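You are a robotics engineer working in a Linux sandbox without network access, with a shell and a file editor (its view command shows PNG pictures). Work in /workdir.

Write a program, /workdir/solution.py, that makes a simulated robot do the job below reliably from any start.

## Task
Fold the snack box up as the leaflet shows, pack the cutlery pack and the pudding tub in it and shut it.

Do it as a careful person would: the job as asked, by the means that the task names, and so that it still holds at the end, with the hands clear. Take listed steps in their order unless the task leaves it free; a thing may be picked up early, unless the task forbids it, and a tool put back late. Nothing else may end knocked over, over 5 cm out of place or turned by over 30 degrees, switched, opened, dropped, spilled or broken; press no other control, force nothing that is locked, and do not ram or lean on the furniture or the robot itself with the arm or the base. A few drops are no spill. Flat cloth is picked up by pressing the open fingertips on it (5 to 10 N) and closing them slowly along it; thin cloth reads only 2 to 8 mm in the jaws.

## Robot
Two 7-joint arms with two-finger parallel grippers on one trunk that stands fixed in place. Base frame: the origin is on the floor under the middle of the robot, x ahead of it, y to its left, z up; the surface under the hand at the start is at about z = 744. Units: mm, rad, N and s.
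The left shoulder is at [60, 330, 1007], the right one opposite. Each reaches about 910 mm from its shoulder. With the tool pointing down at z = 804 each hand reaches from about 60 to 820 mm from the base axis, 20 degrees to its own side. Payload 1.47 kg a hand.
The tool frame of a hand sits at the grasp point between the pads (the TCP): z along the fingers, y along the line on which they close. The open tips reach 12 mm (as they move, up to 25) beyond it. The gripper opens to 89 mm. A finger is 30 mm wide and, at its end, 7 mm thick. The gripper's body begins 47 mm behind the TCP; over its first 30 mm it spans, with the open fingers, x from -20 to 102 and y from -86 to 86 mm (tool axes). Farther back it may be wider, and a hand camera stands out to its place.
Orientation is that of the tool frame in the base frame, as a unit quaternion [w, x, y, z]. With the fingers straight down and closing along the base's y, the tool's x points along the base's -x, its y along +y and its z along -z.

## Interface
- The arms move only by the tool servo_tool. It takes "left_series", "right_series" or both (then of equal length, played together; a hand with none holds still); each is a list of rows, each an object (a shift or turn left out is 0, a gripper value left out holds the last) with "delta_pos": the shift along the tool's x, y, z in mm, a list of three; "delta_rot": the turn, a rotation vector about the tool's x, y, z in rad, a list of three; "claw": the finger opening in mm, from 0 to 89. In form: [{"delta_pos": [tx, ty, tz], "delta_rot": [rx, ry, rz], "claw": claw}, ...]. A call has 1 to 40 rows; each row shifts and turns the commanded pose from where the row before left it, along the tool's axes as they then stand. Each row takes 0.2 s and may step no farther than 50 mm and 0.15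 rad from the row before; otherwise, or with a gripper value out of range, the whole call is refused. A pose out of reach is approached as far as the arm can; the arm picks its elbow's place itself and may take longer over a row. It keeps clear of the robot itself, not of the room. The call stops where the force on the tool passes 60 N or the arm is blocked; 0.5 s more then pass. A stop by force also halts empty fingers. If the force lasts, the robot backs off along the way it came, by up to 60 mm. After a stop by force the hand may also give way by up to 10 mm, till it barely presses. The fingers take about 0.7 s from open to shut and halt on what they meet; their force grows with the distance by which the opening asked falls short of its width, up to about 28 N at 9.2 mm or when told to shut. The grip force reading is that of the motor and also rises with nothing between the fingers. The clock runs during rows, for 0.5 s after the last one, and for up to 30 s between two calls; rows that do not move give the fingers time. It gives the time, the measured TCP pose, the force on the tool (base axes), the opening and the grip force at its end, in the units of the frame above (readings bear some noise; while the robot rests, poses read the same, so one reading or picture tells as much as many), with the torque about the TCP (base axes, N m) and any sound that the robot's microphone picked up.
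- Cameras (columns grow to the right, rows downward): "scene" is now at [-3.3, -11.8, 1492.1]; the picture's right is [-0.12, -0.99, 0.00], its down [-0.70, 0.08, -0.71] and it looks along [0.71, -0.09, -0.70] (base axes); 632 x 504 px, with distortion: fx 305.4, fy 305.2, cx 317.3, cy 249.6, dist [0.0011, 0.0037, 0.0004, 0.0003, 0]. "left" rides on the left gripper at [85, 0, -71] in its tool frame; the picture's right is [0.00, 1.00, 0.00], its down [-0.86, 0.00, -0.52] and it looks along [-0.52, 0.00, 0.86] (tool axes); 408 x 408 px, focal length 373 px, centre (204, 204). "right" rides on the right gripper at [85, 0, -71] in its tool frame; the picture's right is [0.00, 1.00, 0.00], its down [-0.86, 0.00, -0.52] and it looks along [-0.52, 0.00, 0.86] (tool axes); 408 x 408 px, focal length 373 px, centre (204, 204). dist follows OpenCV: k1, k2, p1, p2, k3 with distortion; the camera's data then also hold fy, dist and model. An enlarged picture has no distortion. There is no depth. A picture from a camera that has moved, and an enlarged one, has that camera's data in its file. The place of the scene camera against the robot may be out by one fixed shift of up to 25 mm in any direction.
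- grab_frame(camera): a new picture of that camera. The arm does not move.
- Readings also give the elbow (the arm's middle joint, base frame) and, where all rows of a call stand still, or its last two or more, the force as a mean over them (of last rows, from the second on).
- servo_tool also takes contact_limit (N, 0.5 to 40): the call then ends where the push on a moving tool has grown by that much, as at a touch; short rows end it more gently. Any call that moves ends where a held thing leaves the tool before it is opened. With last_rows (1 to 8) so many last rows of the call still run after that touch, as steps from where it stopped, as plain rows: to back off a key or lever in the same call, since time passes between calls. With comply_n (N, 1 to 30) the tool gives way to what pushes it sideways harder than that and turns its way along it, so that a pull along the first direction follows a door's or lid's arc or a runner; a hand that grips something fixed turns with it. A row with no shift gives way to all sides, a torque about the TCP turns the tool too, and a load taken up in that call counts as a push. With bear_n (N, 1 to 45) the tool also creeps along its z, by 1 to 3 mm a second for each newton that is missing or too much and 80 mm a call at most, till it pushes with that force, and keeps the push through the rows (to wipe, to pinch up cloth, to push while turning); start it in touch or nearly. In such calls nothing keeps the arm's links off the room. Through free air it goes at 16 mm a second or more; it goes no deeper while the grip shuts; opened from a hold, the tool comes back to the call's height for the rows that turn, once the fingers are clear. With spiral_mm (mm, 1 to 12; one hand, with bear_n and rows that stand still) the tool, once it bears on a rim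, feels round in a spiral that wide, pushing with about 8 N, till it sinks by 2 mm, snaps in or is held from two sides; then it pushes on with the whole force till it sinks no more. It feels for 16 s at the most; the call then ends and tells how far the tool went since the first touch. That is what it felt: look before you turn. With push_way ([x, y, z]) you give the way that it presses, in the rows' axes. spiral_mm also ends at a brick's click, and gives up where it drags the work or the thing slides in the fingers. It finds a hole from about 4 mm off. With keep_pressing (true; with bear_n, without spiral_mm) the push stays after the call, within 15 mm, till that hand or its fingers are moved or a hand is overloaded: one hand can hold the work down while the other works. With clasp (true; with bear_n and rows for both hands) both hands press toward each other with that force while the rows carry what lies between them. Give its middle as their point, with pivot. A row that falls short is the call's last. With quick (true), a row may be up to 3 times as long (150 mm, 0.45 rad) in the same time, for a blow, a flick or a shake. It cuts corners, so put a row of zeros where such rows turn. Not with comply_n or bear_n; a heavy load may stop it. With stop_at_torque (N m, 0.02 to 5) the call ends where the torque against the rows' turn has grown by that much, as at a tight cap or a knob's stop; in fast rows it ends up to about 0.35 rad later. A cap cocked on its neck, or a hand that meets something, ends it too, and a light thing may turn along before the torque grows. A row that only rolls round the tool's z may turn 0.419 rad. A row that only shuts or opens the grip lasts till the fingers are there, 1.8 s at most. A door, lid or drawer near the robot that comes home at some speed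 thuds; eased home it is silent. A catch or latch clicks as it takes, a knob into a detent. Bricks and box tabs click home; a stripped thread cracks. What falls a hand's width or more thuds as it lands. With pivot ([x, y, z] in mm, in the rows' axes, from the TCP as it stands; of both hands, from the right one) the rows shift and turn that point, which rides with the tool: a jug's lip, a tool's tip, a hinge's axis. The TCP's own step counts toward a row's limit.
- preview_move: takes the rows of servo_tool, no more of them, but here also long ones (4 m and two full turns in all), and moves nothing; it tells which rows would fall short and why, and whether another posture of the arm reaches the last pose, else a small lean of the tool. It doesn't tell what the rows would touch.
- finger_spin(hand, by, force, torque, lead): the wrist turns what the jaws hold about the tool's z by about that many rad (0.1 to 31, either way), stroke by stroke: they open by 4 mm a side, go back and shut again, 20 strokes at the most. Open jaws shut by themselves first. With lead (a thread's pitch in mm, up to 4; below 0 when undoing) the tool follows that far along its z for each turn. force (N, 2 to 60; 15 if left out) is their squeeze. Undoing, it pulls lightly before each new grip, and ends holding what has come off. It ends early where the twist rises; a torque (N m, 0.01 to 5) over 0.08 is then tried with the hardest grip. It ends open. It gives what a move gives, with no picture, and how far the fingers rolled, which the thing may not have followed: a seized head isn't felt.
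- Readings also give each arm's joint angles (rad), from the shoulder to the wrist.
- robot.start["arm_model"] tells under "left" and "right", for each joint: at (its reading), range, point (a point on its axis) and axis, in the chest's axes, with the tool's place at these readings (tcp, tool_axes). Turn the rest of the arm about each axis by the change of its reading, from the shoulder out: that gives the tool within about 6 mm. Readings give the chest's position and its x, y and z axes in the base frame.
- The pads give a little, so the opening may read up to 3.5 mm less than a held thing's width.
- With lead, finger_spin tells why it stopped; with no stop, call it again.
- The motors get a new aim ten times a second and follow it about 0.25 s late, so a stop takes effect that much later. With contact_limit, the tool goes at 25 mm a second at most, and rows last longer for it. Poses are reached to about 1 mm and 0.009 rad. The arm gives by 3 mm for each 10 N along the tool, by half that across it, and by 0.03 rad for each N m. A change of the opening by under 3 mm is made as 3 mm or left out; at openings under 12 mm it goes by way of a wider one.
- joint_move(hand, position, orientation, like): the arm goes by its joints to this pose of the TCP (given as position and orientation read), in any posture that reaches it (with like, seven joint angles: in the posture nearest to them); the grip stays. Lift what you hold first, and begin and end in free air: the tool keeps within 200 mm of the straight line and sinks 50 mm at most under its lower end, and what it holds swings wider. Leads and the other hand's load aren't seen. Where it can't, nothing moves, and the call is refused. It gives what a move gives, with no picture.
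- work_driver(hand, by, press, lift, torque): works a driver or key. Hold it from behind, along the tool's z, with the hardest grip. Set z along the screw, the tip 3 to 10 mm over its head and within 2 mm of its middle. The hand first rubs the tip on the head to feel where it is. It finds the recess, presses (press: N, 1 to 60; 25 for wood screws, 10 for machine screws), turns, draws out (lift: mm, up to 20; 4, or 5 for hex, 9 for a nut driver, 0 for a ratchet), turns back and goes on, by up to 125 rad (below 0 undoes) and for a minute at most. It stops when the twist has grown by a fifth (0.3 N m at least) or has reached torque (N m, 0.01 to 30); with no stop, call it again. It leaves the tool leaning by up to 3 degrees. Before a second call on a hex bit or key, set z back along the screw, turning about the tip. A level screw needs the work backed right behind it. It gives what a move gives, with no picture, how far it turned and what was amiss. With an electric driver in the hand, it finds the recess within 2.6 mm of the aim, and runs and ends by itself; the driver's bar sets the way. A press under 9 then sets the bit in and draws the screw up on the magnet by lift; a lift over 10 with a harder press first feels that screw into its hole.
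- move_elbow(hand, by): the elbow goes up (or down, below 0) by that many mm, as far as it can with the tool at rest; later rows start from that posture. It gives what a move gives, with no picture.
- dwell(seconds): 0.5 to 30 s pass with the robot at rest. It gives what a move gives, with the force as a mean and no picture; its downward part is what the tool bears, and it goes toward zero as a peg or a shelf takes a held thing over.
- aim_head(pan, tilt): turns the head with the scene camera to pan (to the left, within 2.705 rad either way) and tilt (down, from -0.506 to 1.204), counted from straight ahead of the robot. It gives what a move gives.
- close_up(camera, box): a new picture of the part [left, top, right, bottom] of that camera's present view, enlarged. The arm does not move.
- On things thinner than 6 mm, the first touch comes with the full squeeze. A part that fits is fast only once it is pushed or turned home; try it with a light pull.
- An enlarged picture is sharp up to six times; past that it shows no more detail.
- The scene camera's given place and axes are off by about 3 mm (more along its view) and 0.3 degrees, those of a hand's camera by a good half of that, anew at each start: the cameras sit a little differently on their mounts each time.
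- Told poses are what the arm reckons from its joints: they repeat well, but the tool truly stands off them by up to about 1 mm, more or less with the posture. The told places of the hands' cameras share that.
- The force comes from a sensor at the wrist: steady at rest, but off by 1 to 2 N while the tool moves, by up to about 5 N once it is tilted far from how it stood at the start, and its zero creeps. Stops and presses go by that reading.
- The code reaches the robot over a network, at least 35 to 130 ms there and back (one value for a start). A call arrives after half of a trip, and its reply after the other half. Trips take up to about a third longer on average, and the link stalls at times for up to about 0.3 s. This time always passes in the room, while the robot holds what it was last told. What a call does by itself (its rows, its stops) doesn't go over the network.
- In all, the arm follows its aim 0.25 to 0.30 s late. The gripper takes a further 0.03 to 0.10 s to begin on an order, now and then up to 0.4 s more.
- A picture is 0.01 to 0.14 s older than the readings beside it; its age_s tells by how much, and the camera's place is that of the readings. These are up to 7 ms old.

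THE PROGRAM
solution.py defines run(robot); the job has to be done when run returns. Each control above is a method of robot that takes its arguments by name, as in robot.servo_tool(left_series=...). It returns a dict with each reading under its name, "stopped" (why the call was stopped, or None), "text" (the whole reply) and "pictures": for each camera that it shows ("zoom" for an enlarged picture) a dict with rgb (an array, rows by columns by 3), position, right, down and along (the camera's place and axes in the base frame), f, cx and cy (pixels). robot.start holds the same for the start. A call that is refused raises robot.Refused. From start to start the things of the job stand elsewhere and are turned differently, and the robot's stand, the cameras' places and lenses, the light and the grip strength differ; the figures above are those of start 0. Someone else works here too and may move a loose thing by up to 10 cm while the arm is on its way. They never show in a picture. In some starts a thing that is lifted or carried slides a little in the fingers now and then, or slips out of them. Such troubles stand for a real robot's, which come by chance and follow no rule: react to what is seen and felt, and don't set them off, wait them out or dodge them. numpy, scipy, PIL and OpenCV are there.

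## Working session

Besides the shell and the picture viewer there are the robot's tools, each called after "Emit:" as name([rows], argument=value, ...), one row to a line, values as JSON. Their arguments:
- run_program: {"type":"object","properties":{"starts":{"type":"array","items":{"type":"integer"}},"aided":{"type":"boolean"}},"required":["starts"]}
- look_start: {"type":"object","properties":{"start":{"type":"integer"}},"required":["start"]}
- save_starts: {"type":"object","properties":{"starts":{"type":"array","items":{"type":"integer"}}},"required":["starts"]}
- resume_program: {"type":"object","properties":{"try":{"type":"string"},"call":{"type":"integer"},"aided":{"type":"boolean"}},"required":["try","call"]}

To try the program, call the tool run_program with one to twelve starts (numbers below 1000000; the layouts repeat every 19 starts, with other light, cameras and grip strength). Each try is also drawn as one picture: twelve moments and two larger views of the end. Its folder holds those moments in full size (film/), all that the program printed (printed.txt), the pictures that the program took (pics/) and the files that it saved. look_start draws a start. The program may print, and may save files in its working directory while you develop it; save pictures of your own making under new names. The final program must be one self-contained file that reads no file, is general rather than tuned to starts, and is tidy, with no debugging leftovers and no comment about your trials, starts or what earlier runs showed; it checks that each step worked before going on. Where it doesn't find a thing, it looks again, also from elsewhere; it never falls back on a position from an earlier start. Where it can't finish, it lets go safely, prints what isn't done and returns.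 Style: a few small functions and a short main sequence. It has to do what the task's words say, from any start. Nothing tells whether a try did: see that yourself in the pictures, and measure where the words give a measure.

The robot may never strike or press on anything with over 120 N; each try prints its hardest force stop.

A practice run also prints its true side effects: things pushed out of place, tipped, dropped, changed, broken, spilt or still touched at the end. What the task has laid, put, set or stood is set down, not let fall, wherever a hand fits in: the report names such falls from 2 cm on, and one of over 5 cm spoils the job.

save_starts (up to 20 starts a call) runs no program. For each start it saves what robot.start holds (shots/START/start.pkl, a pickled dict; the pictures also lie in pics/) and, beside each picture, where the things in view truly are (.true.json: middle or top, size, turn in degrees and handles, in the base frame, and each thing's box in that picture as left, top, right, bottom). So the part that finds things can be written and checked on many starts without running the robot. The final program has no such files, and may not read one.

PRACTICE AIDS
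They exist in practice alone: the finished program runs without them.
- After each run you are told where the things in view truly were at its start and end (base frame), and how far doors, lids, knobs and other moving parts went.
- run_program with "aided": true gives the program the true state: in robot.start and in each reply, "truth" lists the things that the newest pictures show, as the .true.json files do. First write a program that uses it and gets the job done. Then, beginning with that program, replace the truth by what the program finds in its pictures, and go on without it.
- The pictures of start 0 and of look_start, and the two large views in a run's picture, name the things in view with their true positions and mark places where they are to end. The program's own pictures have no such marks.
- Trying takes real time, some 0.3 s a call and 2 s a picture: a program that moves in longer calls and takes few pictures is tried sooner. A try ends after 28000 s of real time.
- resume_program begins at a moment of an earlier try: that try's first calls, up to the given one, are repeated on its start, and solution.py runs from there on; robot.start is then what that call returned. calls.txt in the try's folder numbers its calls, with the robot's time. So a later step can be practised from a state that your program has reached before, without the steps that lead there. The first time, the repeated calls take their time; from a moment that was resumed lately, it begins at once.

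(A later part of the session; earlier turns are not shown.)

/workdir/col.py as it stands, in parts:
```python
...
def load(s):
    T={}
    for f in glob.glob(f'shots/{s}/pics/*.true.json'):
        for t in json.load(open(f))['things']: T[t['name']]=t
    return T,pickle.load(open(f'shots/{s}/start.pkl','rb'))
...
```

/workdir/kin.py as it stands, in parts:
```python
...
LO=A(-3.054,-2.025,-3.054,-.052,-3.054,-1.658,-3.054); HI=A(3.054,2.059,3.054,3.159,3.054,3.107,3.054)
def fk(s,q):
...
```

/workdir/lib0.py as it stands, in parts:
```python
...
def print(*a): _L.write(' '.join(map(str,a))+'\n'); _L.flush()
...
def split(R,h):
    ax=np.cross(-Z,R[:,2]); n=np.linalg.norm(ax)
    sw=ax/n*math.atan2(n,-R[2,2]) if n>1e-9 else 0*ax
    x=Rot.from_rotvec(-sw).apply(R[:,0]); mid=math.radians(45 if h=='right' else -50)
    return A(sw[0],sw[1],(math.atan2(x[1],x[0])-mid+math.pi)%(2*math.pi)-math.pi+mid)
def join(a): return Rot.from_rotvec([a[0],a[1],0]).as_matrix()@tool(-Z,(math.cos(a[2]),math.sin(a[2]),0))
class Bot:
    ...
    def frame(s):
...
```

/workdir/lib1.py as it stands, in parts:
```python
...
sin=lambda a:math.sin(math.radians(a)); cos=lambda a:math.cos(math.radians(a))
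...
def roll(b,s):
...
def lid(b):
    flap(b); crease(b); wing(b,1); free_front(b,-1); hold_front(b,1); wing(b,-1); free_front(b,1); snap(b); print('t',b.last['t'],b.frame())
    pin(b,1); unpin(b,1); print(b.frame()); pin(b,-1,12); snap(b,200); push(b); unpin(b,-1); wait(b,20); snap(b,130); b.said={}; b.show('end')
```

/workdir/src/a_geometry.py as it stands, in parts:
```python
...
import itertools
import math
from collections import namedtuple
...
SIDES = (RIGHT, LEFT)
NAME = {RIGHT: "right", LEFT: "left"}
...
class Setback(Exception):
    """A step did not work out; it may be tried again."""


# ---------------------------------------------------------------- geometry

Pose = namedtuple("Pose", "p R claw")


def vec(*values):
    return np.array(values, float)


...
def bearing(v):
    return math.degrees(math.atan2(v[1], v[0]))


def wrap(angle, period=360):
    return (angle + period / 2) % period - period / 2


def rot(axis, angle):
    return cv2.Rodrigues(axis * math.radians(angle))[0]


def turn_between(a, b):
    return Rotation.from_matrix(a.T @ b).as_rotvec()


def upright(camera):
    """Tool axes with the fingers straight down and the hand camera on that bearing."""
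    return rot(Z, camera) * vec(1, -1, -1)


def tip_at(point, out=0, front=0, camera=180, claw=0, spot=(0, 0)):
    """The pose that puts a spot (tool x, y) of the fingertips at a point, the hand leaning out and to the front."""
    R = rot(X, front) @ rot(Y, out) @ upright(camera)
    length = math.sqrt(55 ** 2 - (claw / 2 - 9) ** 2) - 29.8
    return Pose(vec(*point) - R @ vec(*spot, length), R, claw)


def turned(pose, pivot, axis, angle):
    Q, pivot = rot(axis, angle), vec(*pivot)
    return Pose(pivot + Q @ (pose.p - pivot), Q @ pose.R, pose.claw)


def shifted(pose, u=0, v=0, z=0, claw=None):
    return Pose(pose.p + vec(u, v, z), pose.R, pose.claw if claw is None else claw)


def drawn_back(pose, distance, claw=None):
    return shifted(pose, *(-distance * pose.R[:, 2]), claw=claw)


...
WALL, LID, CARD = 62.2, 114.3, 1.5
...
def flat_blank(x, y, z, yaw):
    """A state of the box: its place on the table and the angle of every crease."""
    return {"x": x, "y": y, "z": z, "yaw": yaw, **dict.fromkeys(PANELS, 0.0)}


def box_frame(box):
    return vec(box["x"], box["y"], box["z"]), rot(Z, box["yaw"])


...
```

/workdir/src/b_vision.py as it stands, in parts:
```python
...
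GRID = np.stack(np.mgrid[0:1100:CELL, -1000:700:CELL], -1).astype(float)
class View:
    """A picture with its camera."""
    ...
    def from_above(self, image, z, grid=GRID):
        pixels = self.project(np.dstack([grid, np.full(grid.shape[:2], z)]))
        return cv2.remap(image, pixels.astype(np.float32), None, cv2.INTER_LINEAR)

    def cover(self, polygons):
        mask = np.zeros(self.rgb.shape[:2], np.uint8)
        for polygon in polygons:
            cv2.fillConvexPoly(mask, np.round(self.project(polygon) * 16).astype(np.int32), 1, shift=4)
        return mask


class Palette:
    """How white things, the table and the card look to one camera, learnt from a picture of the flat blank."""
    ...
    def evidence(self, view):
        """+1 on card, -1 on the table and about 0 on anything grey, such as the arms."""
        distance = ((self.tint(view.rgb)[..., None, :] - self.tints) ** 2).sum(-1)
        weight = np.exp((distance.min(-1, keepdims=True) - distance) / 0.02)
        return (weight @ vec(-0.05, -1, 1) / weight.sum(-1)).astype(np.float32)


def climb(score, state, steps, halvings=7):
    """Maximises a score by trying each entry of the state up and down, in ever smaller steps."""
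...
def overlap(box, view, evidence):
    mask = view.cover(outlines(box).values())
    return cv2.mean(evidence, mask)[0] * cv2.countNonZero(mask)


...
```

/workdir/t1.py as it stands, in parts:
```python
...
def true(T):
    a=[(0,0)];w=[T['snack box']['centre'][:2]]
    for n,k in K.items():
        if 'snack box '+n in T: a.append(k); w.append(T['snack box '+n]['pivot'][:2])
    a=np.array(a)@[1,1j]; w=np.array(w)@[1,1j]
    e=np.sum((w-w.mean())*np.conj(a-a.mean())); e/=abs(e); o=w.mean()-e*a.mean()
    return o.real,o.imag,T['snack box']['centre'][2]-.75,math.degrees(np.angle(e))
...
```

View /workdir/m.png

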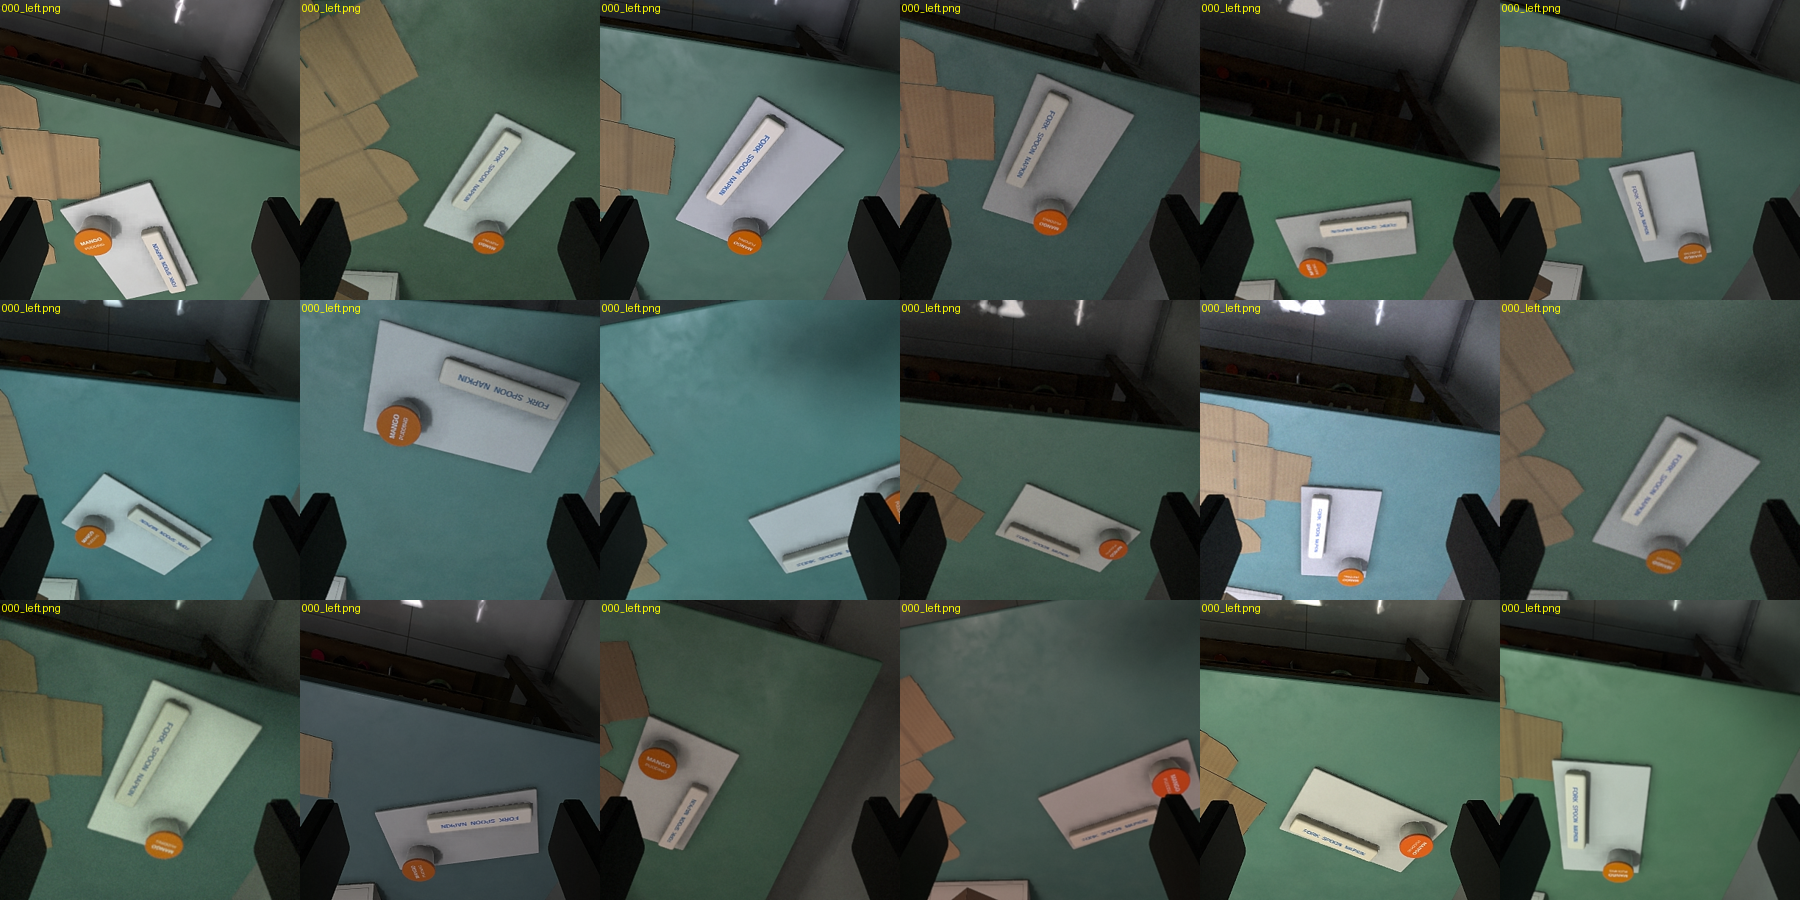

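```bash
cd /workdir && cat > src/c_rig.py <<'E'

# ---------------------------------------------------------------- moving

SHOULDER = {side: vec(60, -330 * side, 1007) for side in SIDES}
WRIST = 225
PARK = tip_at((290, -40, 200), out=15, camera=90, claw=30)


def lean_and_roll(R, side):
    """Splits tool axes into a lean and a camera bearing that never crosses the wrist's end stop."""
    axis = np.cross(-Z, R[:, 2])
    size = np.linalg.norm(axis)
    lean = axis * math.degrees(math.atan2(size, -R[2, 2])) / max(size, 1e-9)
    return vec(*lean[:2], 35 * side + wrap(bearing(rot(lean, -1) @ R[:, 0]) - 35 * side))


def between(side, start, goal, step, turn):
    """Evenly spaced poses from start to goal, at most step mm and turn degrees apart."""
    a, b = lean_and_roll(start.R, side), lean_and_roll(goal.R, side)
    swing = np.linalg.norm((b - a)[:2]) + abs(b[2] - a[2])
    count = math.ceil(max(np.linalg.norm(goal.p - start.p) / step, swing / turn, 1))
    for share in np.arange(1, count + 1) / count:
        *lean, roll = a + (b - a) * share
        yield Pose(start.p + (goal.p - start.p) * share, rot(vec(*lean, 0), 1) @ upright(roll), goal.claw)


def servo_row(start, goal):
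    return {"delta_pos": (start.R.T @ (goal.p - start.p)).tolist(),
            "delta_rot": turn_between(start.R, goal.R).tolist(), "claw": float(goal.claw)}


class Arms:
    """Both arms. Poses and forces are given in the box frame, mirrored for the left hand."""

    def __init__(self, robot, frame):
        self.robot, self.frame, self.readings, self.clicks = robot, frame, robot.start, 0
        self.aim = {side: self.measured(side) for side in SIDES}

    def call(self, tool, **arguments):
        self.readings = getattr(self.robot, tool)(**arguments)
        self.clicks += str(self.readings.get("heard")).count("click")
        return self.readings["stopped"]

    def reading(self, side, name):
        return self.readings[f"{NAME[side]}_{name}"]

    def measured(self, side):
        R = Rotation.from_quat(np.roll(self.reading(side, "orientation"), -1)).as_matrix()
        return Pose(vec(*self.reading(side, "position")), R, np.clip(self.reading(side, "gripper_width"), 0, 89))

    def to_base(self, side, pose):
        axes = self.frame[1] * vec(side, 1, 1)
        return Pose(self.frame[0] + axes @ pose.p, axes @ pose.R * vec(1, side, 1), pose.claw)

    def to_box(self, side, pose):
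        axes = (self.frame[1] * vec(side, 1, 1)).T
        return Pose(axes @ (pose.p - self.frame[0]), axes @ pose.R * vec(1, side, 1), pose.claw)

    def pose(self, side):
        return self.to_box(side, self.measured(side))

    def force(self, side):
        return vec(*self.reading(side, "wrist_force")) @ self.frame[1] * vec(side, 1, 1)

    def play(self, series, **options):
        """Plays equally long lists of base-frame poses; tells whether a touch ended them."""
        while all(series.values()):
            rows = {f"{NAME[side]}_series": list(map(servo_row, [self.aim[side], *poses], poses[:40]))
                    for side, poses in series.items()}
            stopped = self.call("servo_tool", **rows, **options)
            if stopped:
                self.aim = {side: self.measured(side) for side in SIDES}
                return stopped
            self.aim.update({side: poses[:40][-1] for side, poses in series.items()})
            series = {side: poses[40:] for side, poses in series.items()}
        for side in series:
            if np.linalg.norm(self.measured(side).p - self.aim[side].p) > 25:
                self.aim[side] = self.measured(side)
                return f"the {NAME[side]} hand fell short"
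        return None

    def move(self, side, *path, step=40, turn=8):
        """Moves one hand through the poses, and goes on after card has sprung off its fingers."""
        goals = [self.to_base(side, pose) for pose in path]
        for _ in range(3):
            goals = [pose for a, b in zip([self.aim[side], *goals], goals) for pose in between(side, a, b, step, turn)]
            stopped = self.play({side: goals})
            if not stopped:
                return
            if "left the tool" not in stopped:
                break
            goals = goals[int(re.search(r"\d+|$", stopped).group() or 1) - 1:]
        raise Setback(stopped)

    def approach(self, side, *path):
        """Moves through free air and takes out the error that is left at the end."""
        self.move(side, *path, path[-1])
        self.aim[side] = self.measured(side)

    def grip(self, side, claw):
        self.play({side: [self.aim[side]._replace(claw=claw)]})
        return self.reading(side, "gripper_width")

    def wait(self, seconds):
        self.call("dwell", seconds=seconds)

    def park(self, side, *path):
        """Leaves by the path for a place beside the box and takes an elbow-up posture there."""
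        self.move(side, *path, PARK)
        self.take_posture(side, PARK)

    def take_posture(self, side, pose):
        goal = self.to_base(side, pose)
        ahead = bearing(drawn_back(goal, WRIST).p - SHOULDER[side])
        like = np.radians([side * ahead, 10, 0, 120, 0, 50, side * (ahead - lean_and_roll(goal.R, side)[2])])
        stopped = self.call("joint_move", hand=NAME[side], position=goal.p.tolist(), like=like.tolist(),
                            orientation=np.roll(Rotation.from_matrix(goal.R).as_quat(), 1).tolist())
        self.aim[side] = self.measured(side)
        require(not stopped, stopped)

    def press(self, side, pose, force):
        """Lowers the fingertips onto a pose until they bear straight down with about that force."""
        self.approach(side, shifted(pose, z=70), shifted(pose, z=14))
        zero, offset = self.force(side), vec(0, 0, 3)
        while offset[2] > -12 - force / 2:
            self.move(side, shifted(pose, *offset), step=4)
            error = self.force(side) - zero - force * Z
            if error[2] > -0.15 * force:
                return
            offset += np.clip(0.45 * error, -3, 3)
        raise Setback("there was nothing to press on")

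    def lift_off(self, side):
        self.move(side, shifted(self.pose(side), z=12, claw=0), step=6)
        self.park(side, shifted(self.pose(side), u=20, z=70, claw=0))

    def let_go(self):
        """Frees both hands from whatever they touch and parks them."""
        for side in SIDES:
            pose = self.pose(side)
            self.aim[side] = self.measured(side)
            self.grip(side, min(pose.claw + 14, 89))
            self.move(side, drawn_back(self.pose(side), 70), step=10)
        for side in SIDES:
            pose = self.pose(side)
            self.park(side, shifted(pose, u=max(0, 200 - pose.p[0]), z=max(0, 200 - pose.p[2])))

E
sed -i 's/^import math$/import math\nimport re/' src/a_geometry.py
python3 - <<'E'
s=open('/workdir/src/a_geometry.py').read()
s=s.replace('''may be tried again."""

''','''may be tried again."""


def require(condition, complaint):
    if not condition:
        raise Setback(complaint)

''',1)
open('/workdir/src/a_geometry.py','w').write(s)
E
cat fitc.py | head -40; grep -h "^press\|^table\|^lift\|^off\|^again\|^fw\|^bw1\|^base up\|^bw2\|^back\|^down" runs/025_start10/log.txt | cut -c1-150; grep -h "stopped in\|commanded pose" runs/046*/jlog.txt | head -2 | rev | cut -c1-260 | rev
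```

```text
import json,glob,math,numpy as np
from scipy.spatial.transform import Rotation as Rot
A=lambda *a: np.array(a,float)
exec(open('kin.py').read())
L=[json.loads(l) for f in sorted(glob.glob('runs/03[0256]*/jlog.txt')) for l in open(f)]
L=[l for l in L if not l[5] and np.abs(A(*l[1])-l[2]).max()>.15]
print(len(L))
R_=[]
for h,q0,q1,rows,dt,_ in L:
    s=1 if h=='right' else -1; q=A(*q0); p,R,_,_=fk(s,q)
    for r in rows:
        for k in range(2):
            g=(p+R@A(*r['delta_pos'])*(k+1)/2,R@Rot.from_rotvec(A(*r['delta_rot'])*(k+1)/2).as_matrix())
            for i in range(3):
                a,B,J,_=fk(s,q); q=q+J.T@np.linalg.solve(J@J.T+1e-4*np.eye(6),err6(a,B,g))
        p,R=g
    e=fk(s,A(*q1))[3][3]-fk(s,q)[3][3]
    R_.append((np.abs(q-q1).max(),h[0],len(rows),np.round(q0,1),np.round(q1,1),(A(*q1)-q).round(1),e.round()))
print(np.percentile([r[0] for r in R_],[25,50,75,90,100]).round(2))
for r in sorted(R_,key=lambda r:-r[0])[:10]: print(*r[1:])
press4 |l e4.1,3.7,13.1 F-1.2,-0.8,12.9 |  box 0,0,1 -92 0
table z=-1.6 |r F1.3,-3.7,7.1 |  box 0,0,1 -92 0
lift |r e0.2,-4.2,-0.7 F-0.2,-7.4,0.6 | BW=1 FW=23 box -0,5,2 -92 1
off |r F-0.0,0.2,-0.1 | FW=6 box -0,5,1 -92 0
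again |r F0.4,-2.6,-0.1 | FW=57 box -1,2,1 -92 0
fw |r F0.0,-0.3,0.0 | FW=84 box -1,2,1 -92 0
press4 |l e2.4,2.6,7.4 F-1.0,-1.9,7.0 | FW=84 box -0,-0,1 -92 0
base up |r F0.4,-0.9,-0.6 w2.0 | BW=80 FW=48 LOW=1 box -0,48,59 -92 80
back |r F0.7,0.0,0.3 w2.0 | BW=40 FW=66 box -1,13,39 -92 40
down |r F-0.1,-0.1,0.4 w2.0 | BW=29 FW=84 box -1,-1,1 -92 0
press3 |l e2.4,3.0,6.4 F-1.4,-1.4,7.8 w50.4 | BW=29 FW=84 box -0,-0,1 -92 0
bw1 |r F-0.1,-0.0,-0.1 w40.0 | BW=29 FW=84 box -0,-0,1 -92 0
bw2 |r F-0.1,-0.2,0.4 | FW=84 RIW=1 RLW=1 RWT=1 box -1,1,1 -92 0bash: rev: command not found
bash: rev: command not found
```

```bash
cd /workdir && python3 - <<'E'
s=open('src/c_rig.py').read()
s=s.replace('''        while offset[2] > -12 - force / 2:
''','''        while self.pose(side).p[2] > pose.p[2] - 8 and offset[2] > -35:
''').replace("offset += np.clip(0.45 * error, -3, 3)","offset += np.clip(0.5 * error, -4, 4)")
open('src/c_rig.py','w').write(s)
E
cat > src/e_folds.py <<'E'

# ---------------------------------------------------------------- folding the tray

def front_grip(lean):
    return turned(tip_at((42, -CREASE, 20), out=30), (0, -CREASE, 0), X, lean)


def take_front_wall(arms, side, lean):
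    grip = front_grip(lean)
    arms.approach(side, shifted(grip, u=30, v=-10, z=130, claw=40), shifted(grip, z=60, claw=40))
    arms.move(side, shifted(grip, claw=40), step=15)
    require(0.8 < arms.grip(side, 0) < 5, "the front wall is not in the jaws")


def free_front_wall(arms, side):
    arms.grip(side, 26)
    arms.park(side, shifted(front_grip(3), z=55, claw=26), shifted(front_grip(3), u=30, v=-15, z=130, claw=26))


def at_front_wall(angle, radius, lean, z=0):
    return tip_at((-30, -CREASE - radius * cos(angle), z + radius * sin(angle)), front=lean, camera=90, spot=(15, 0))


def pry_front_edge(arms):
    """Lifts the front edge off the table by pushing against it, then gets a fingertip under it."""
    arms.approach(RIGHT, at_front_wall(0, 68, -1, 10))
    zero, z = arms.force(RIGHT), 3
    while (arms.force(RIGHT) - zero)[2] < 1.2 and z > -5:
        z -= 0.6
        arms.move(RIGHT, at_front_wall(0, 68, -1, z), step=3)
    for radius in np.arange(66, 45, -1.5):
        arms.move(RIGHT, at_front_wall(0, radius, -1, z), step=1)
        _, along, up = arms.force(RIGHT) - zero
        if -along > 0.65 * up + 3:
            break
        z += np.clip((up - 3.5) / 8, -0.5, 1)
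    path = ((5, radius, 1), (12, radius - 1, 12), (19, radius - 2, 24), (32, radius - 2, 25), (22, 72, 0),
            (2, 68, 0), (2, 58, 0), (12, 55, 10))
    arms.move(RIGHT, *(at_front_wall(*point, z) for point in path), step=10)


def fold_front_wall(arms, eyes):
    arms.press(LEFT, tip_at((80, 45, CARD), out=42, front=-5, spot=(-15, 0)), 14)
    arms.approach(RIGHT, at_front_wall(0, 78, 15, 70))
    if eyes.overhangs(vec(-30, -100, 0)):
        arms.move(RIGHT, at_front_wall(-12, 78, 22), at_front_wall(-16, 60, 22), at_front_wall(5, 53, 22), step=10)
    else:
        pry_front_edge(arms)
    arms.move(RIGHT, at_front_wall(25, 53, 22), at_front_wall(45, 51, 25), at_front_wall(60, 48, 30), step=10)
    arms.move(RIGHT, *(at_front_wall(angle, 45, 30) for angle in (80, 100, 120, 135, 147)), step=20)
    arms.wait(10)
    arms.move(RIGHT, *(at_front_wall(angle, 45, 30) for angle in (120, 90, 65)), step=10)
    arms.park(RIGHT, at_front_wall(70, 120, 20))
    arms.lift_off(LEFT)
    require(eyes.look("front")["front"] > 60, "the front wall does not stand")


def start_back_wall(arms, eyes):
    """Breaks the back crease by swinging the base up while the back wall is held down."""
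    take_front_wall(arms, RIGHT, 6)
    hold = tip_at((84, 92, CARD), out=46, front=-10, spot=(-15, 0))
    arms.press(LEFT, hold, 9)
    swing = [turned(front_grip(6 + 0.45 * angle), (0, CREASE, 0), X, -angle) for angle in range(0, 81, 10)]
    arms.move(RIGHT, *swing, *swing[:3:-1], step=20)
    arms.move(LEFT, shifted(hold, z=10), step=8)
    arms.move(LEFT, shifted(hold, u=60, v=10, z=130), shifted(hold, u=170, v=-10, z=200))
    arms.move(RIGHT, *swing[3::-1], front_grip(3), step=12)
    arms.park(LEFT)
    free_front_wall(arms, RIGHT)
    require(eyes.look("back")["back"] > 15, "the back wall still lies flat")


def behind_lid(angle, outward=0):
    """The closed fingers on the outside of the lid when the back wall stands at that angle."""
    angles, *columns = vec((50, 106, 55, 0, 120), (65, 100, 55, -10, 115), (80, 90, 52, -22, 108),
                           (95, 88, 50, -25, 102), (110, 88, 48, -20, 98), (122, 88, 46, -12, 96),
                           (140, 86, 45, 0, 96), (160, 84, 42, 8, 96)).T
    u, out, front, radius = (np.interp(angle, angles, column) for column in columns)
    return tip_at((u + outward, CREASE + radius * cos(angle), radius * sin(angle)), out, front)


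def fold_back_wall(arms, eyes):
    arms.press(LEFT, turned(tip_at((204, 0, CARD), out=38, claw=60, spot=(-15, 0)), (204, 0, 0), Z, -35), 14)
    arms.approach(RIGHT, shifted(behind_lid(9, 100), z=90), behind_lid(9, 84))
    arms.move(RIGHT, *map(behind_lid, (9, 20, 35, 50, 65, 80, 95, 110, 122, 135, 150)), step=20)
    arms.wait(20)
    arms.move(RIGHT, *map(behind_lid, (135, 122, 110, 95)), step=20)
    arms.move(RIGHT, behind_lid(75), step=5, turn=2)
    arms.park(RIGHT, behind_lid(65), behind_lid(65, 110))
    arms.lift_off(LEFT)
    require(eyes.look("back")["back"] > 72, "the back wall does not stand")


def on_ear(end, angle):
    """A point on the front (end -1) or back (end +1) ear when that is turned in by the angle."""
    hinge = vec(EAR_CREASE, end * (CREASE + 33 * cos(82)), 33 * sin(82))
    return hinge + 42 * (cos(angle) * X + sin(angle) * vec(0, -end * sin(82), cos(82)))


def turn_ears_in(arms, side):
    back = [tip_at(on_ear(1, angle), out, front, camera, spot=(15, 0)) for angle, out, front, camera in (
        (-35, 50, 0, 225), (5, 50, 3, 225), (30, 50, 10, 225), (70, 45, 22, 215),
        (110, 40, 25, 195), (135, 38, 26, 185), (160, 38, 27, 180))]
    front = [tip_at(on_ear(-1, angle), 38, spot=(15, 0)) for angle in (-50, 10, 40, 70, 100, 125, 149)]
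    for path, ways_in in ((back, [(90, 0, 80), (30, 0, 10)]), (front, [(20, 0, 55), (0, 0, 10)])):
        arms.approach(side, *(shifted(path[0], *way) for way in ways_in))
        arms.move(side, *path, step=15)
        arms.wait(10)
        arms.move(side, *path[5:2:-1], shifted(path[3], u=30, z=55), step=15)


def at_side_wall(angle, out, radius=107):
    return tip_at((SIDE_CREASE + radius * cos(angle), -18, radius * sin(angle)), out, 20, 90)


def raise_side(arms, eyes, side):
    """Turns the ears in and breaks the side crease, while the other hand tips this side off the table."""
    take_front_wall(arms, -side, 8)
    level, edge, tilt = arms.frame, vec(152 if eyes.box["outer", -side] < 20 else 101, 0, 0), 15
    arms.move(-side, turned(front_grip(8), edge, Y, tilt), step=10, turn=3)
    Q = rot(Y, -side * tilt)
    arms.frame = level[0] + level[1] @ (Q @ edge - edge) * side, level[1] @ Q
    turn_ears_in(arms, side)
    under = at_side_wall(-14, 58, 114)
    arms.move(side, shifted(under, u=30, z=120), shifted(under, u=45, z=20), shifted(under, u=40), under, step=25)
    path = [at_side_wall(*point) for point in ((5, 50), (20, 42), (35, 32), (50, 20), (65, 10), (82, 5))]
    arms.move(side, *path, step=15)
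    arms.wait(10)
    arms.move(side, path[4], at_side_wall(40, 25), shifted(at_side_wall(35, 25), u=50, z=70), step=20)
    arms.frame = level
    arms.park(side)
    arms.move(-side, front_grip(8), front_grip(3), step=10, turn=3)
    free_front_wall(arms, -side)
    box = eyes.look(("outer", side), ("front ear", side), ("back ear", side))
    require(box["outer", side] > 30, "the side wall did not come up")


def straighten_back_wall(arms):
    arms.approach(RIGHT, shifted(behind_lid(62, 110), z=30), behind_lid(62))
    arms.move(RIGHT, behind_lid(75), behind_lid(84), step=8)
    arms.wait(5)
    arms.move(RIGHT, behind_lid(72), step=4, turn=2)
    arms.park(RIGHT, behind_lid(65), behind_lid(65, 110))


PIN = tip_at((97, -5, WALL + CARD), out=4, front=25, camera=0, spot=(-15, 0))


def roll_side(arms, eyes, side):
    """Rolls the side panel over the ears with the inner finger, then presses its tabs home."""
    def inner_finger(u, z, claw):
        return tip_at((u, -18, z), 0, 20, 90, claw, (0, -claw / 2))

    take_front_wall(arms, -side, 3)
    if side == RIGHT:
        straighten_back_wall(arms)
    start = at_side_wall(33, 25)
    arms.approach(side, shifted(start, u=50, z=90), shifted(start, u=35))
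    arms.move(side, start, at_side_wall(50, 18), at_side_wall(65, 5), at_side_wall(72, 0), step=20)
    arms.move(side, *(inner_finger(u, z, 45) for u, z in ((133, 100), (110, 104), (85, 103), (68, 90), (60, 72))), step=12)
    zero = arms.force(side)
    for point in ((60, 62, 45), (60, 50, 45), (63, 35, 41), (68, 22, 36), (79, 20, 24), (90, 20, 13)):
        arms.move(side, inner_finger(*point), step=3)
        require((arms.force(side) - zero)[2] < 12, "the inner wall is caught")
    shut = tip_at((98.4, -18, 19), 0, 20, 90)
    arms.move(side, shut, step=1)
    arms.grip(side, 0)
    arms.grip(side, 30)
    arms.move(side, drawn_back(shut, 90, claw=30), step=15)
    clicks = arms.clicks
    arms.move(side, shifted(PIN, u=60, v=-50, z=90))
    arms.press(side, PIN, 9)
    arms.lift_off(side)
    free_front_wall(arms, -side)
    require(arms.clicks > clicks, "the tabs did not click")
    eyes.box.update({(name, side): 90 for name in ("outer", "top", "inner", "front ear", "back ear")})
    eyes.look()


# ---------------------------------------------------------------- the lid

LID_V = 61


def fold_flap(arms, eyes):
    """Breaks the flap's crease only so far that its spring will still hold the lid shut."""
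    take_front_wall(arms, LEFT, 3)
    grip = tip_at((66, LID_V + 1, 208), out=76, camera=0)
    roll = [turned(grip, (0, LID_V + 1, WALL + LID), X, angle) for angle in range(0, 111, 10)]
    arms.approach(RIGHT, drawn_back(grip, 110, claw=60), drawn_back(grip, 50, claw=60))
    arms.move(RIGHT, shifted(grip, claw=60), step=20)
    require(0.8 < arms.grip(RIGHT, 0) < 5, "the flap is not in the jaws")
    arms.move(RIGHT, *roll)
    arms.wait(4)
    arms.move(RIGHT, *roll[:5:-1])
    arms.grip(RIGHT, 20)
    arms.park(RIGHT, drawn_back(roll[6], 120, claw=20))
    free_front_wall(arms, LEFT)
    require(eyes.look("flap")["flap"] > 35, "the flap is not folded")


def fold_wing(arms, eyes, side):
    """Sweeps the wing round with one finger while the other stays behind the lid."""
    def front_finger(u, ahead):
        claw = max(0, ahead + 3)
        return tip_at((u, LID_V - ahead + claw / 2, 128), out=60, claw=claw, spot=(15, 0))

    take_front_wall(arms, -side, 3)
    path = [front_finger(*point) for point in (
        (137, -22), (137, 4), (130, 22), (112, 33), (94, 38), (78, 37), (67, 30), (60, 20), (59, 11))]
    arms.approach(side, shifted(path[0], u=70, z=40), shifted(path[0], u=30, z=10))
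    arms.move(side, *path, step=7)
    arms.wait(10)
    arms.move(side, *path[7:3:-1], step=6)
    arms.park(side, shifted(path[4], u=80, z=35))
    free_front_wall(arms, -side)
    require(eyes.look(("wing", side))["wing", side] > 75, "the wing is not folded in")


def on_lid(lid, radius):
    return vec(-20, CREASE, WALL + 0.5) + rot(X, lid) @ vec(0, CARD / 2, radius)


def astride(lid, flap, along, lean, slack=0):
    """The open jaws with the front fingertip on the flap and the rear one on the lid."""
    tip, across, normal = on_lid(lid, LID + 0.7) + along * rot(X, lid + flap) @ Z, rot(X, lean) @ Y, rot(X, lid) @ Y
    claw = (on_lid(lid, 0) - tip) @ normal / (across @ normal) + slack
    return tip_at(tip + claw / 2 * across, 22, lean, 0, claw, (15, 0))


def shut_lid(arms, eyes):
    def rear_finger(lid, lean=0):
        return tip_at(on_lid(lid, 80) - 32 * rot(X, lean) @ Y, 22, lean, 0, 64, (15, 0))

    arms.press(LEFT, PIN, 14)
    start = astride(0, 60, 44, 0, 20)
    arms.approach(RIGHT, shifted(start, u=170, z=70), shifted(start, z=60), shifted(start, z=35))
    arms.move(RIGHT, start, astride(4, 85, 43, 0, 14), astride(20, 98, 41, 3, 10), astride(35, 108, 40, 8, 3),
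              astride(45, 112, 40, 12), astride(56, 115, 38, 18), step=6)
    zero = arms.force(RIGHT)
    for pose in astride(63, 115, 36, 20), astride(69, 113, 33, 20), rear_finger(72, 12), rear_finger(80, 5), rear_finger(87):
        arms.move(RIGHT, pose, step=4)
        require((arms.force(RIGHT) - zero)[2] < 7, "the lid is caught")
    arms.move(RIGHT, rear_finger(95), step=2)
    arms.wait(15)
    arms.move(RIGHT, rear_finger(84), step=1.5)
    arms.park(RIGHT, shifted(rear_finger(84), u=40, z=110))
    arms.lift_off(LEFT)
    eyes.box["flap"] = 90
    require(eyes.look("lid")["lid"] > 82, "the lid is not shut")

E
cat > fake.py <<'E'
import glob,sys
exec(''.join(open(f).read() for f in sorted(glob.glob('src/[a-y]_*.py'))))
A=vec; exec(open('kin.py').read().split('def err6')[0])
def err6(p,R,g): return np.r_[(g[0]-p)/300,cv2.Rodrigues(g[1]@R.T)[0][:,0]]
def segd(a,b,c,d):
    t=np.linspace(0,1,6)[:,None]; return np.linalg.norm((a+(b-a)*t)[:,None]-(c+(d-c)*t),axis=2).min()
class Fake:
    class Refused(Exception): pass
    def __init__(s):
        s.q={k:A(.3,.2,0,2,0,.9,0) for k in SIDES}; s.c={k:fk(k,s.q[k])[:2] for k in SIDES}; s.w={k:80 for k in SIDES}; s.bad={}; s.start=s.r()
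    def r(s):
        o={'stopped':None,'heard':'click'}
        for k in SIDES:
            h=NAME[k]; o[h+'_position']=s.c[k][0]; o[h+'_orientation']=np.roll(Rotation.from_matrix(s.c[k][1]).as_quat(),1); o[h+'_gripper_width']=max(2,s.w[k]); o[h+'_wrist_force']=(0,0,0)
        return o
    def flag(s,k,what,v):
        if v<=0: return
        f=sys._getframe()
        while f.f_code.co_name in vars(Arms) or f.f_code.co_name in vars(Fake): f=f.f_back
        key=f'{NAME[k][0]}:{f.f_code.co_name}+{f.f_lineno-f.f_code.co_firstlineno}:{what}'; s.bad[key]=max(s.bad.get(key,0),round(v))
    def track(s,k,g,n):
        q=s.q[k]
        for i in range(n):
            p,R,J,pts=fk(k,q); e=err6(p,R,g)
            if np.abs(e).max()<1e-3: break
            dq=J.T@np.linalg.solve(J@J.T+3e-4*np.eye(6),e); lock=((q<=LO)&(dq<0))|((q>=HI)&(dq>0))
            if lock.any(): J=J*~lock; dq=J.T@np.linalg.solve(J@J.T+3e-4*np.eye(6),e)
            q=np.clip(q+dq*min(1,.3/np.abs(dq).max()),LO,HI)
        s.q[k]=q; s.c[k]=g; s.flag(k,'err',np.linalg.norm(e)*300 if np.linalg.norm(e)>.008 else 0)
        return pts
    def servo_tool(s,**kw):
        for k in SIDES:
            o=fk(-k,s.q[-k])[3]
            for r in kw.get(NAME[k]+'_series',[]):
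                assert np.linalg.norm(r['delta_pos'])<=50 and np.linalg.norm(r['delta_rot'])<=.15 and 0<=r['claw']<=89,r
                p,R=s.c[k]; pts=s.track(k,(p+R@r['delta_pos'],R@cv2.Rodrigues(A(*r['delta_rot']))[0]),6); s.w[k]=r['claw']
                for j in np.flatnonzero((s.q[k]<LO+.03)|(s.q[k]>HI-.03)): s.flag(k,'J%d'%(j+1),1)
                s.flag(k,'near',150-np.linalg.norm((pts[5]-SHOULDER[k])[:2])); s.flag(k,'x',170-min(pts[5][0],pts[6][0])); s.flag(k,'low',830-min(pts[5][2],pts[3][2]))
                if len([x for x in kw if 'series' in x])==1: s.flag(k,'arms',120-min(segd(pts[3],pts[5],o[3],o[5]),segd(pts[5],pts[6],o[5],o[6])))
        return s.r()
    def dwell(s,**k): return s.r()
    def joint_move(s,hand,position,orientation,like):
        k=1 if hand=='right' else -1; q=s.q[k]; s.q[k]=np.clip(like,LO,HI); s.track(k,(A(*position),Rotation.from_quat(np.roll(orientation,-1)).as_matrix()),40)
        if getattr(s,'on',0): s.flag(k,'swing',np.degrees(np.abs(q-s.q[k]).max())*(np.abs(q-s.q[k]).max()>1.2))
        return s.r()
class FArms(Arms):
    def press(s,side,pose,force): s.approach(side,shifted(pose,z=70),pose)
class FEyes:
    def __init__(s,box): s.box=box
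    def look(s,*keys): s.box.update({k:90 for k in keys}); return s.box
    def overhangs(s,p): return True
def trial(p):
    f=Fake(); e=FEyes(flat_blank(p[0],p[1],742,p[2])); a=FArms(f,box_frame(e.box))
    for s in SIDES: a.take_posture(s,PARK)
    f.on=1
    for fn,*r in((fold_front_wall,),(start_back_wall,),(fold_back_wall,),(raise_side,-1),(raise_side,1),(roll_side,1),(roll_side,-1),(fold_flap,),(fold_wing,1),(fold_wing,-1),(shut_lid,)): fn(a,e,*r)
    return f.bad
if __name__=='__main__':
    from multiprocessing import Pool
    Ps=eval(sys.argv[1])
    for p,b in zip(Ps,Pool(2).map(trial,Ps)): print(p,' '.join(f'{k}={v}' for k,v in b.items())[:int(sys.argv[2])])
E
time python3 fake.py "[(490,-200,-92),(470,-100,-90),(560,-150,-90),(560,-270,-100),(400,-150,-90),(360,-60,-80),(380,-320,-115)]" 700
```

```text
(490, -200, -92) r:turn_ears_in+7:J7=1 r:turn_ears_in+9:J7=1 r:raise_side+11:J3=1 r:raise_side+15:swing=122
(470, -100, -90) r:turn_ears_in+7:J7=1 r:turn_ears_in+9:J7=1 r:raise_side+11:J3=1 r:raise_side+15:swing=128 l:shut_lid+4:J7=1 l:shut_lid+17:J7=1
(560, -150, -90) r:turn_ears_in+7:J7=1 r:turn_ears_in+9:J7=1
(560, -270, -100) l:start_back_wall+4:err=45 l:start_back_wall+7:err=45 l:start_back_wall+8:err=42 l:start_back_wall+10:err=74 l:start_back_wall+10:J4=1 l:start_back_wall+10:swing=95 l:turn_ears_in+6:err=98 l:turn_ears_in+7:err=100 l:turn_ears_in+7:J4=1 l:turn_ears_in+9:err=67 l:turn_ears_in+9:J4=1 l:turn_ears_in+6:J4=1 l:raise_side+9:err=135 l:raise_side+9:J4=1 l:raise_side+11:err=131 l:raise_side+11:J4=1 l:raise_side+13:err=87 l:raise_side+13:J4=1 l:raise_side+15:err=83 l:raise_side+15:J4=1 l:raise_side+15:swing=100 r:turn_ears_in+7:J7=1 r:turn_ears_in+9:J7=1
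(400, -150, -90) r:fold_front_wall+2:near=16 r:fold_front_wall+2:x=59 r:fold_front_wall+4:x=89 r:fold_front_wall+7:x=63 r:fold_front_wall+8:x=48 r:fold_front_wall+10:x=59 r:fold_front_wall+11:x=52 r:fold_front_wall+11:near=7 r:turn_ears_in+6:J7=1 r:turn_ears_in+7:J7=1 r:raise_side+9:J1=1 r:raise_side+11:J1=1 r:raise_side+11:J3=1 r:raise_side+15:swing=127 r:roll_side+22:near=32 r:roll_side+23:near=12 l:roll_side+10:err=3 l:roll_side+23:J7=1 l:roll_side+24:J7=1 l:roll_side+24:swing=70 l:shut_lid+4:err=4 l:shut_lid+4:J7=1 l:shut_lid+17:swing=71
(360, -60, -80) l:fold_front_wall+1:near=14 r:fold_front_wall+2:near=1 r:fold_front_wall+2:x=91 r:fold_front_wall+4:x=116 r:fold_front_wall+7:x=93 r:fold_front_wall+8:x=79 r:fold_front_wall+10:x=89 r:fold_front_wall+11:x=83 l:fold_front_wall+12:near=23 l:start_back_wall+4:near=11 l:start_back_wall+10:near=22 l:fold_back_wall+1:near=36 l:fold_back_wall+1:x=22 l:fold_back_wall+1:J4=1 l:fold_back_wall+8:near=22 l:fold_back_wall+8:x=22 l:fold_back_wall+8:J4=1 l:fold_back_wall+8:swing=136 l:turn_ears_in+6:near=17 l:turn_ears_in+7:err=2 l:turn_ears_in+9:err=3 l:turn_ears_in+9:J7=1 l:turn_ears_in+6:x=18 l:turn_ears_in+7:x=19 l:raise_side+9:near=46 l:raise_side+9:x=14 l:raise_side+9:J4=1 l:raise_side+9:err=23 l:rai
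(380, -320, -115) r:fold_front_wall+2:x=50 r:fold_front_wall+2:near=75 r:fold_front_wall+2:J4=1 r:fold_front_wall+2:J2=1 r:fold_front_wall+4:x=74 r:fold_front_wall+4:near=20 r:fold_front_wall+4:J4=1 r:fold_front_wall+7:near=11 r:fold_front_wall+7:x=54 r:fold_front_wall+7:J2=1 r:fold_front_wall+7:J4=1 r:fold_front_wall+8:J2=1 r:fold_front_wall+8:near=4 r:fold_front_wall+8:x=39 r:fold_front_wall+10:J2=1 r:fold_front_wall+10:x=50 r:fold_front_wall+10:near=9 r:fold_front_wall+11:J2=1 r:fold_front_wall+11:x=42 r:fold_front_wall+11:near=49 r:take_front_wall+2:x=25 r:take_front_wall+2:near=33 r:take_front_wall+3:near=24 r:take_front_wall+3:J4=1 r:take_front_wall+4:near=6 r:start_back_wall+6:near=0 r:start_back_wall+
real	0m3.641s
user	0m5.747s
sys	0m0.122s
```

```bash
cd /workdir && python3 - <<'E'
s=open('src/e_folds.py').read()
s=s.replace("((5, 50), (20, 42), (35, 32), (50, 20), (65, 10), (82, 5))","((5, 54), (20, 50), (35, 48), (50, 48), (65, 48), (83, 48))")
s=s.replace("at_side_wall(40, 25), shifted(at_side_wall(35, 25), u=50, z=70)","at_side_wall(40, 50), shifted(at_side_wall(35, 50), u=55, z=40)")
s=s.replace("shifted(under, u=30, z=120)","shifted(under, u=50, z=90)")
s=s.replace("PIN = tip_at((97, -5, WALL + CARD), out=4, front=25, camera=0, spot=(-15, 0))","PIN = turned(tip_at((96, -5, WALL + CARD), front=20, camera=0, spot=(-15, 0)), (96, -5, 0), Z, 25)")
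s=s.replace("(-35, 50, 0, 225), (5, 50, 3, 225), (30, 50, 10, 225), (70, 45, 22, 215),\n        (110, 40, 25, 195), (135, 38, 26, 185), (160, 38, 27, 180)","(-35, 54, 0, 205), (5, 54, 3, 205), (30, 52, 10, 205), (70, 45, 22, 200),\n        (110, 40, 25, 190), (135, 38, 26, 183), (160, 38, 27, 180)")
open('src/e_folds.py','w').write(s)
E
cat > lay.py <<'E'
from t1 import *
import pickle
L=[]
for s in range(19):
    T,st=load(s+19); T0=load(s)[0]; t=true(T); t=(*t[:3],T['snack box']['yaw'])
    v=View(st['pictures']['scene']); reg=v.cover([vec((400,-700,743),(850,-700,743),(850,200,743),(400,200,743))])>0
    pal=Palette(v,reg); E=pal.evidence(v); b=climb(lambda b:overlap(b,v,E),flat_blank(*t),dict(x=8,y=8,yaw=2))
    v.position-=vec(b['x']-t[0],b['y']-t[1],0)
    m=cv2.morphologyEx((v.from_above(E,t[2])<-.6).astype(np.uint8),cv2.MORPH_OPEN,np.ones((5,5)))
    h=cv2.convexHull(GRID[m>0].astype(np.float32))[:,0]; h=cv2.approxPolyDP(h,8,True)[:,0]
    best=None
    for a,c in zip(h,np.roll(h,1,0)):
        if min(a[1],c[1])<-200<max(a[1],c[1]):
            x=a[0]+(c[0]-a[0])*(-200-a[1])/(c[1]-a[1])
            if not best or x<best[0]: best=(float(x),bearing((c-a)*np.sign(a[1]-c[1])))
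    bd=T.get('white kitchen board') or T0['white kitchen board']
    L.append((best,bd['centre'],bd['yaw'],T['pudding tub']['centre'],t)); print(s,np.round(best),bd['centre'][:2],bd['yaw'],end='; ')
pickle.dump(L,open('lay.pkl','wb'))
E
python3 lay.py
cat > fmap.py <<'E'
from fake import *
import pickle
from multiprocessing import Pool
Ps=[(x,y,a) for a in(-120,-110,-100,-90,-80,-70) for x in range(400,621,30) for y in range(-360,1,40)]
R=dict(zip(Ps,Pool(2).map(trial,Ps))); pickle.dump(R,open('fmap.pkl','wb'))
def sym(b):
    e=max([(v,k) for k,v in b.items() if k.endswith('err')]+[(0,'')])
    if e[0]>4: return e[1][0].upper()
    if any(k.endswith(('near',':x','arms','low')) and v>10 for k,v in b.items()): return 'n'
    return 'j' if b else '.'
print()
for x in range(610,399,-30): print(x,'  '.join(''.join(sym(R[x,y,a]) for y in range(0,-361,-40)) for a in(-120,-110,-100,-90,-80,-70)))
E
time python3 fmap.py
```

```text
0 [ 399. -104.] [747.0, 115.0] 111.0; 
610 LLLLLLLLLL  LLLLLLLLRL  RLLLLRLLRR  RRRRRRRRRR  RRRRRRRRRR  RRRRRRRRRR
580 LLLLLLLLLL  LLLLLLLLLL  LLLLLLLRRR  RRRRRRRRRL  RRRRRRRRRR  RRRRRRRRRR
550 LLLLLLLLLL  LLLLLLLLLL  ......LLLR  .....RRRRR  RRRRRRRRRR  RRRRRRRRRR
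520 LLLLLLLLLL  LLLLLLLLLL  .......LLL  ......RRRR  ...RRRRRRR  RRRRRRRRRR
490 LLLLLLLLLL  jjjj.LLLLL  .....jjjLR  .....jjnRR  ...jjRRRRR  RRRRRRLRRR
460 RLLLLLLLLL  nnnnjjjLLL  j..jnnnnnR  ..jjnRnRnR  .L.jLLRRRR  nLLLRRRRRR
430 RRRRRLLLLL  nRRnnnnnLL  jnnnnnnRRR  nnnnnnRRRR  nnnLLnRLRR  nnnLLLRRLR
400 RRRRRRRLLL  RRRRRnnnnR  nnnnnnnRRR  nnnnLRRRRR  nnnLLRRRLR  LLLLLLLRRRTraceback (most recent call last):
  File "/workdir/lay.py", line 16, in <module>
    bd=T.get('white kitchen board') or T0['white kitchen board']
                                       ~~^^^^^^^^^^^^^^^^^^^^^^^
KeyError: 'white kitchen board'

real	3m1.101s
user	5m51.795s
sys	0m0.104s
```

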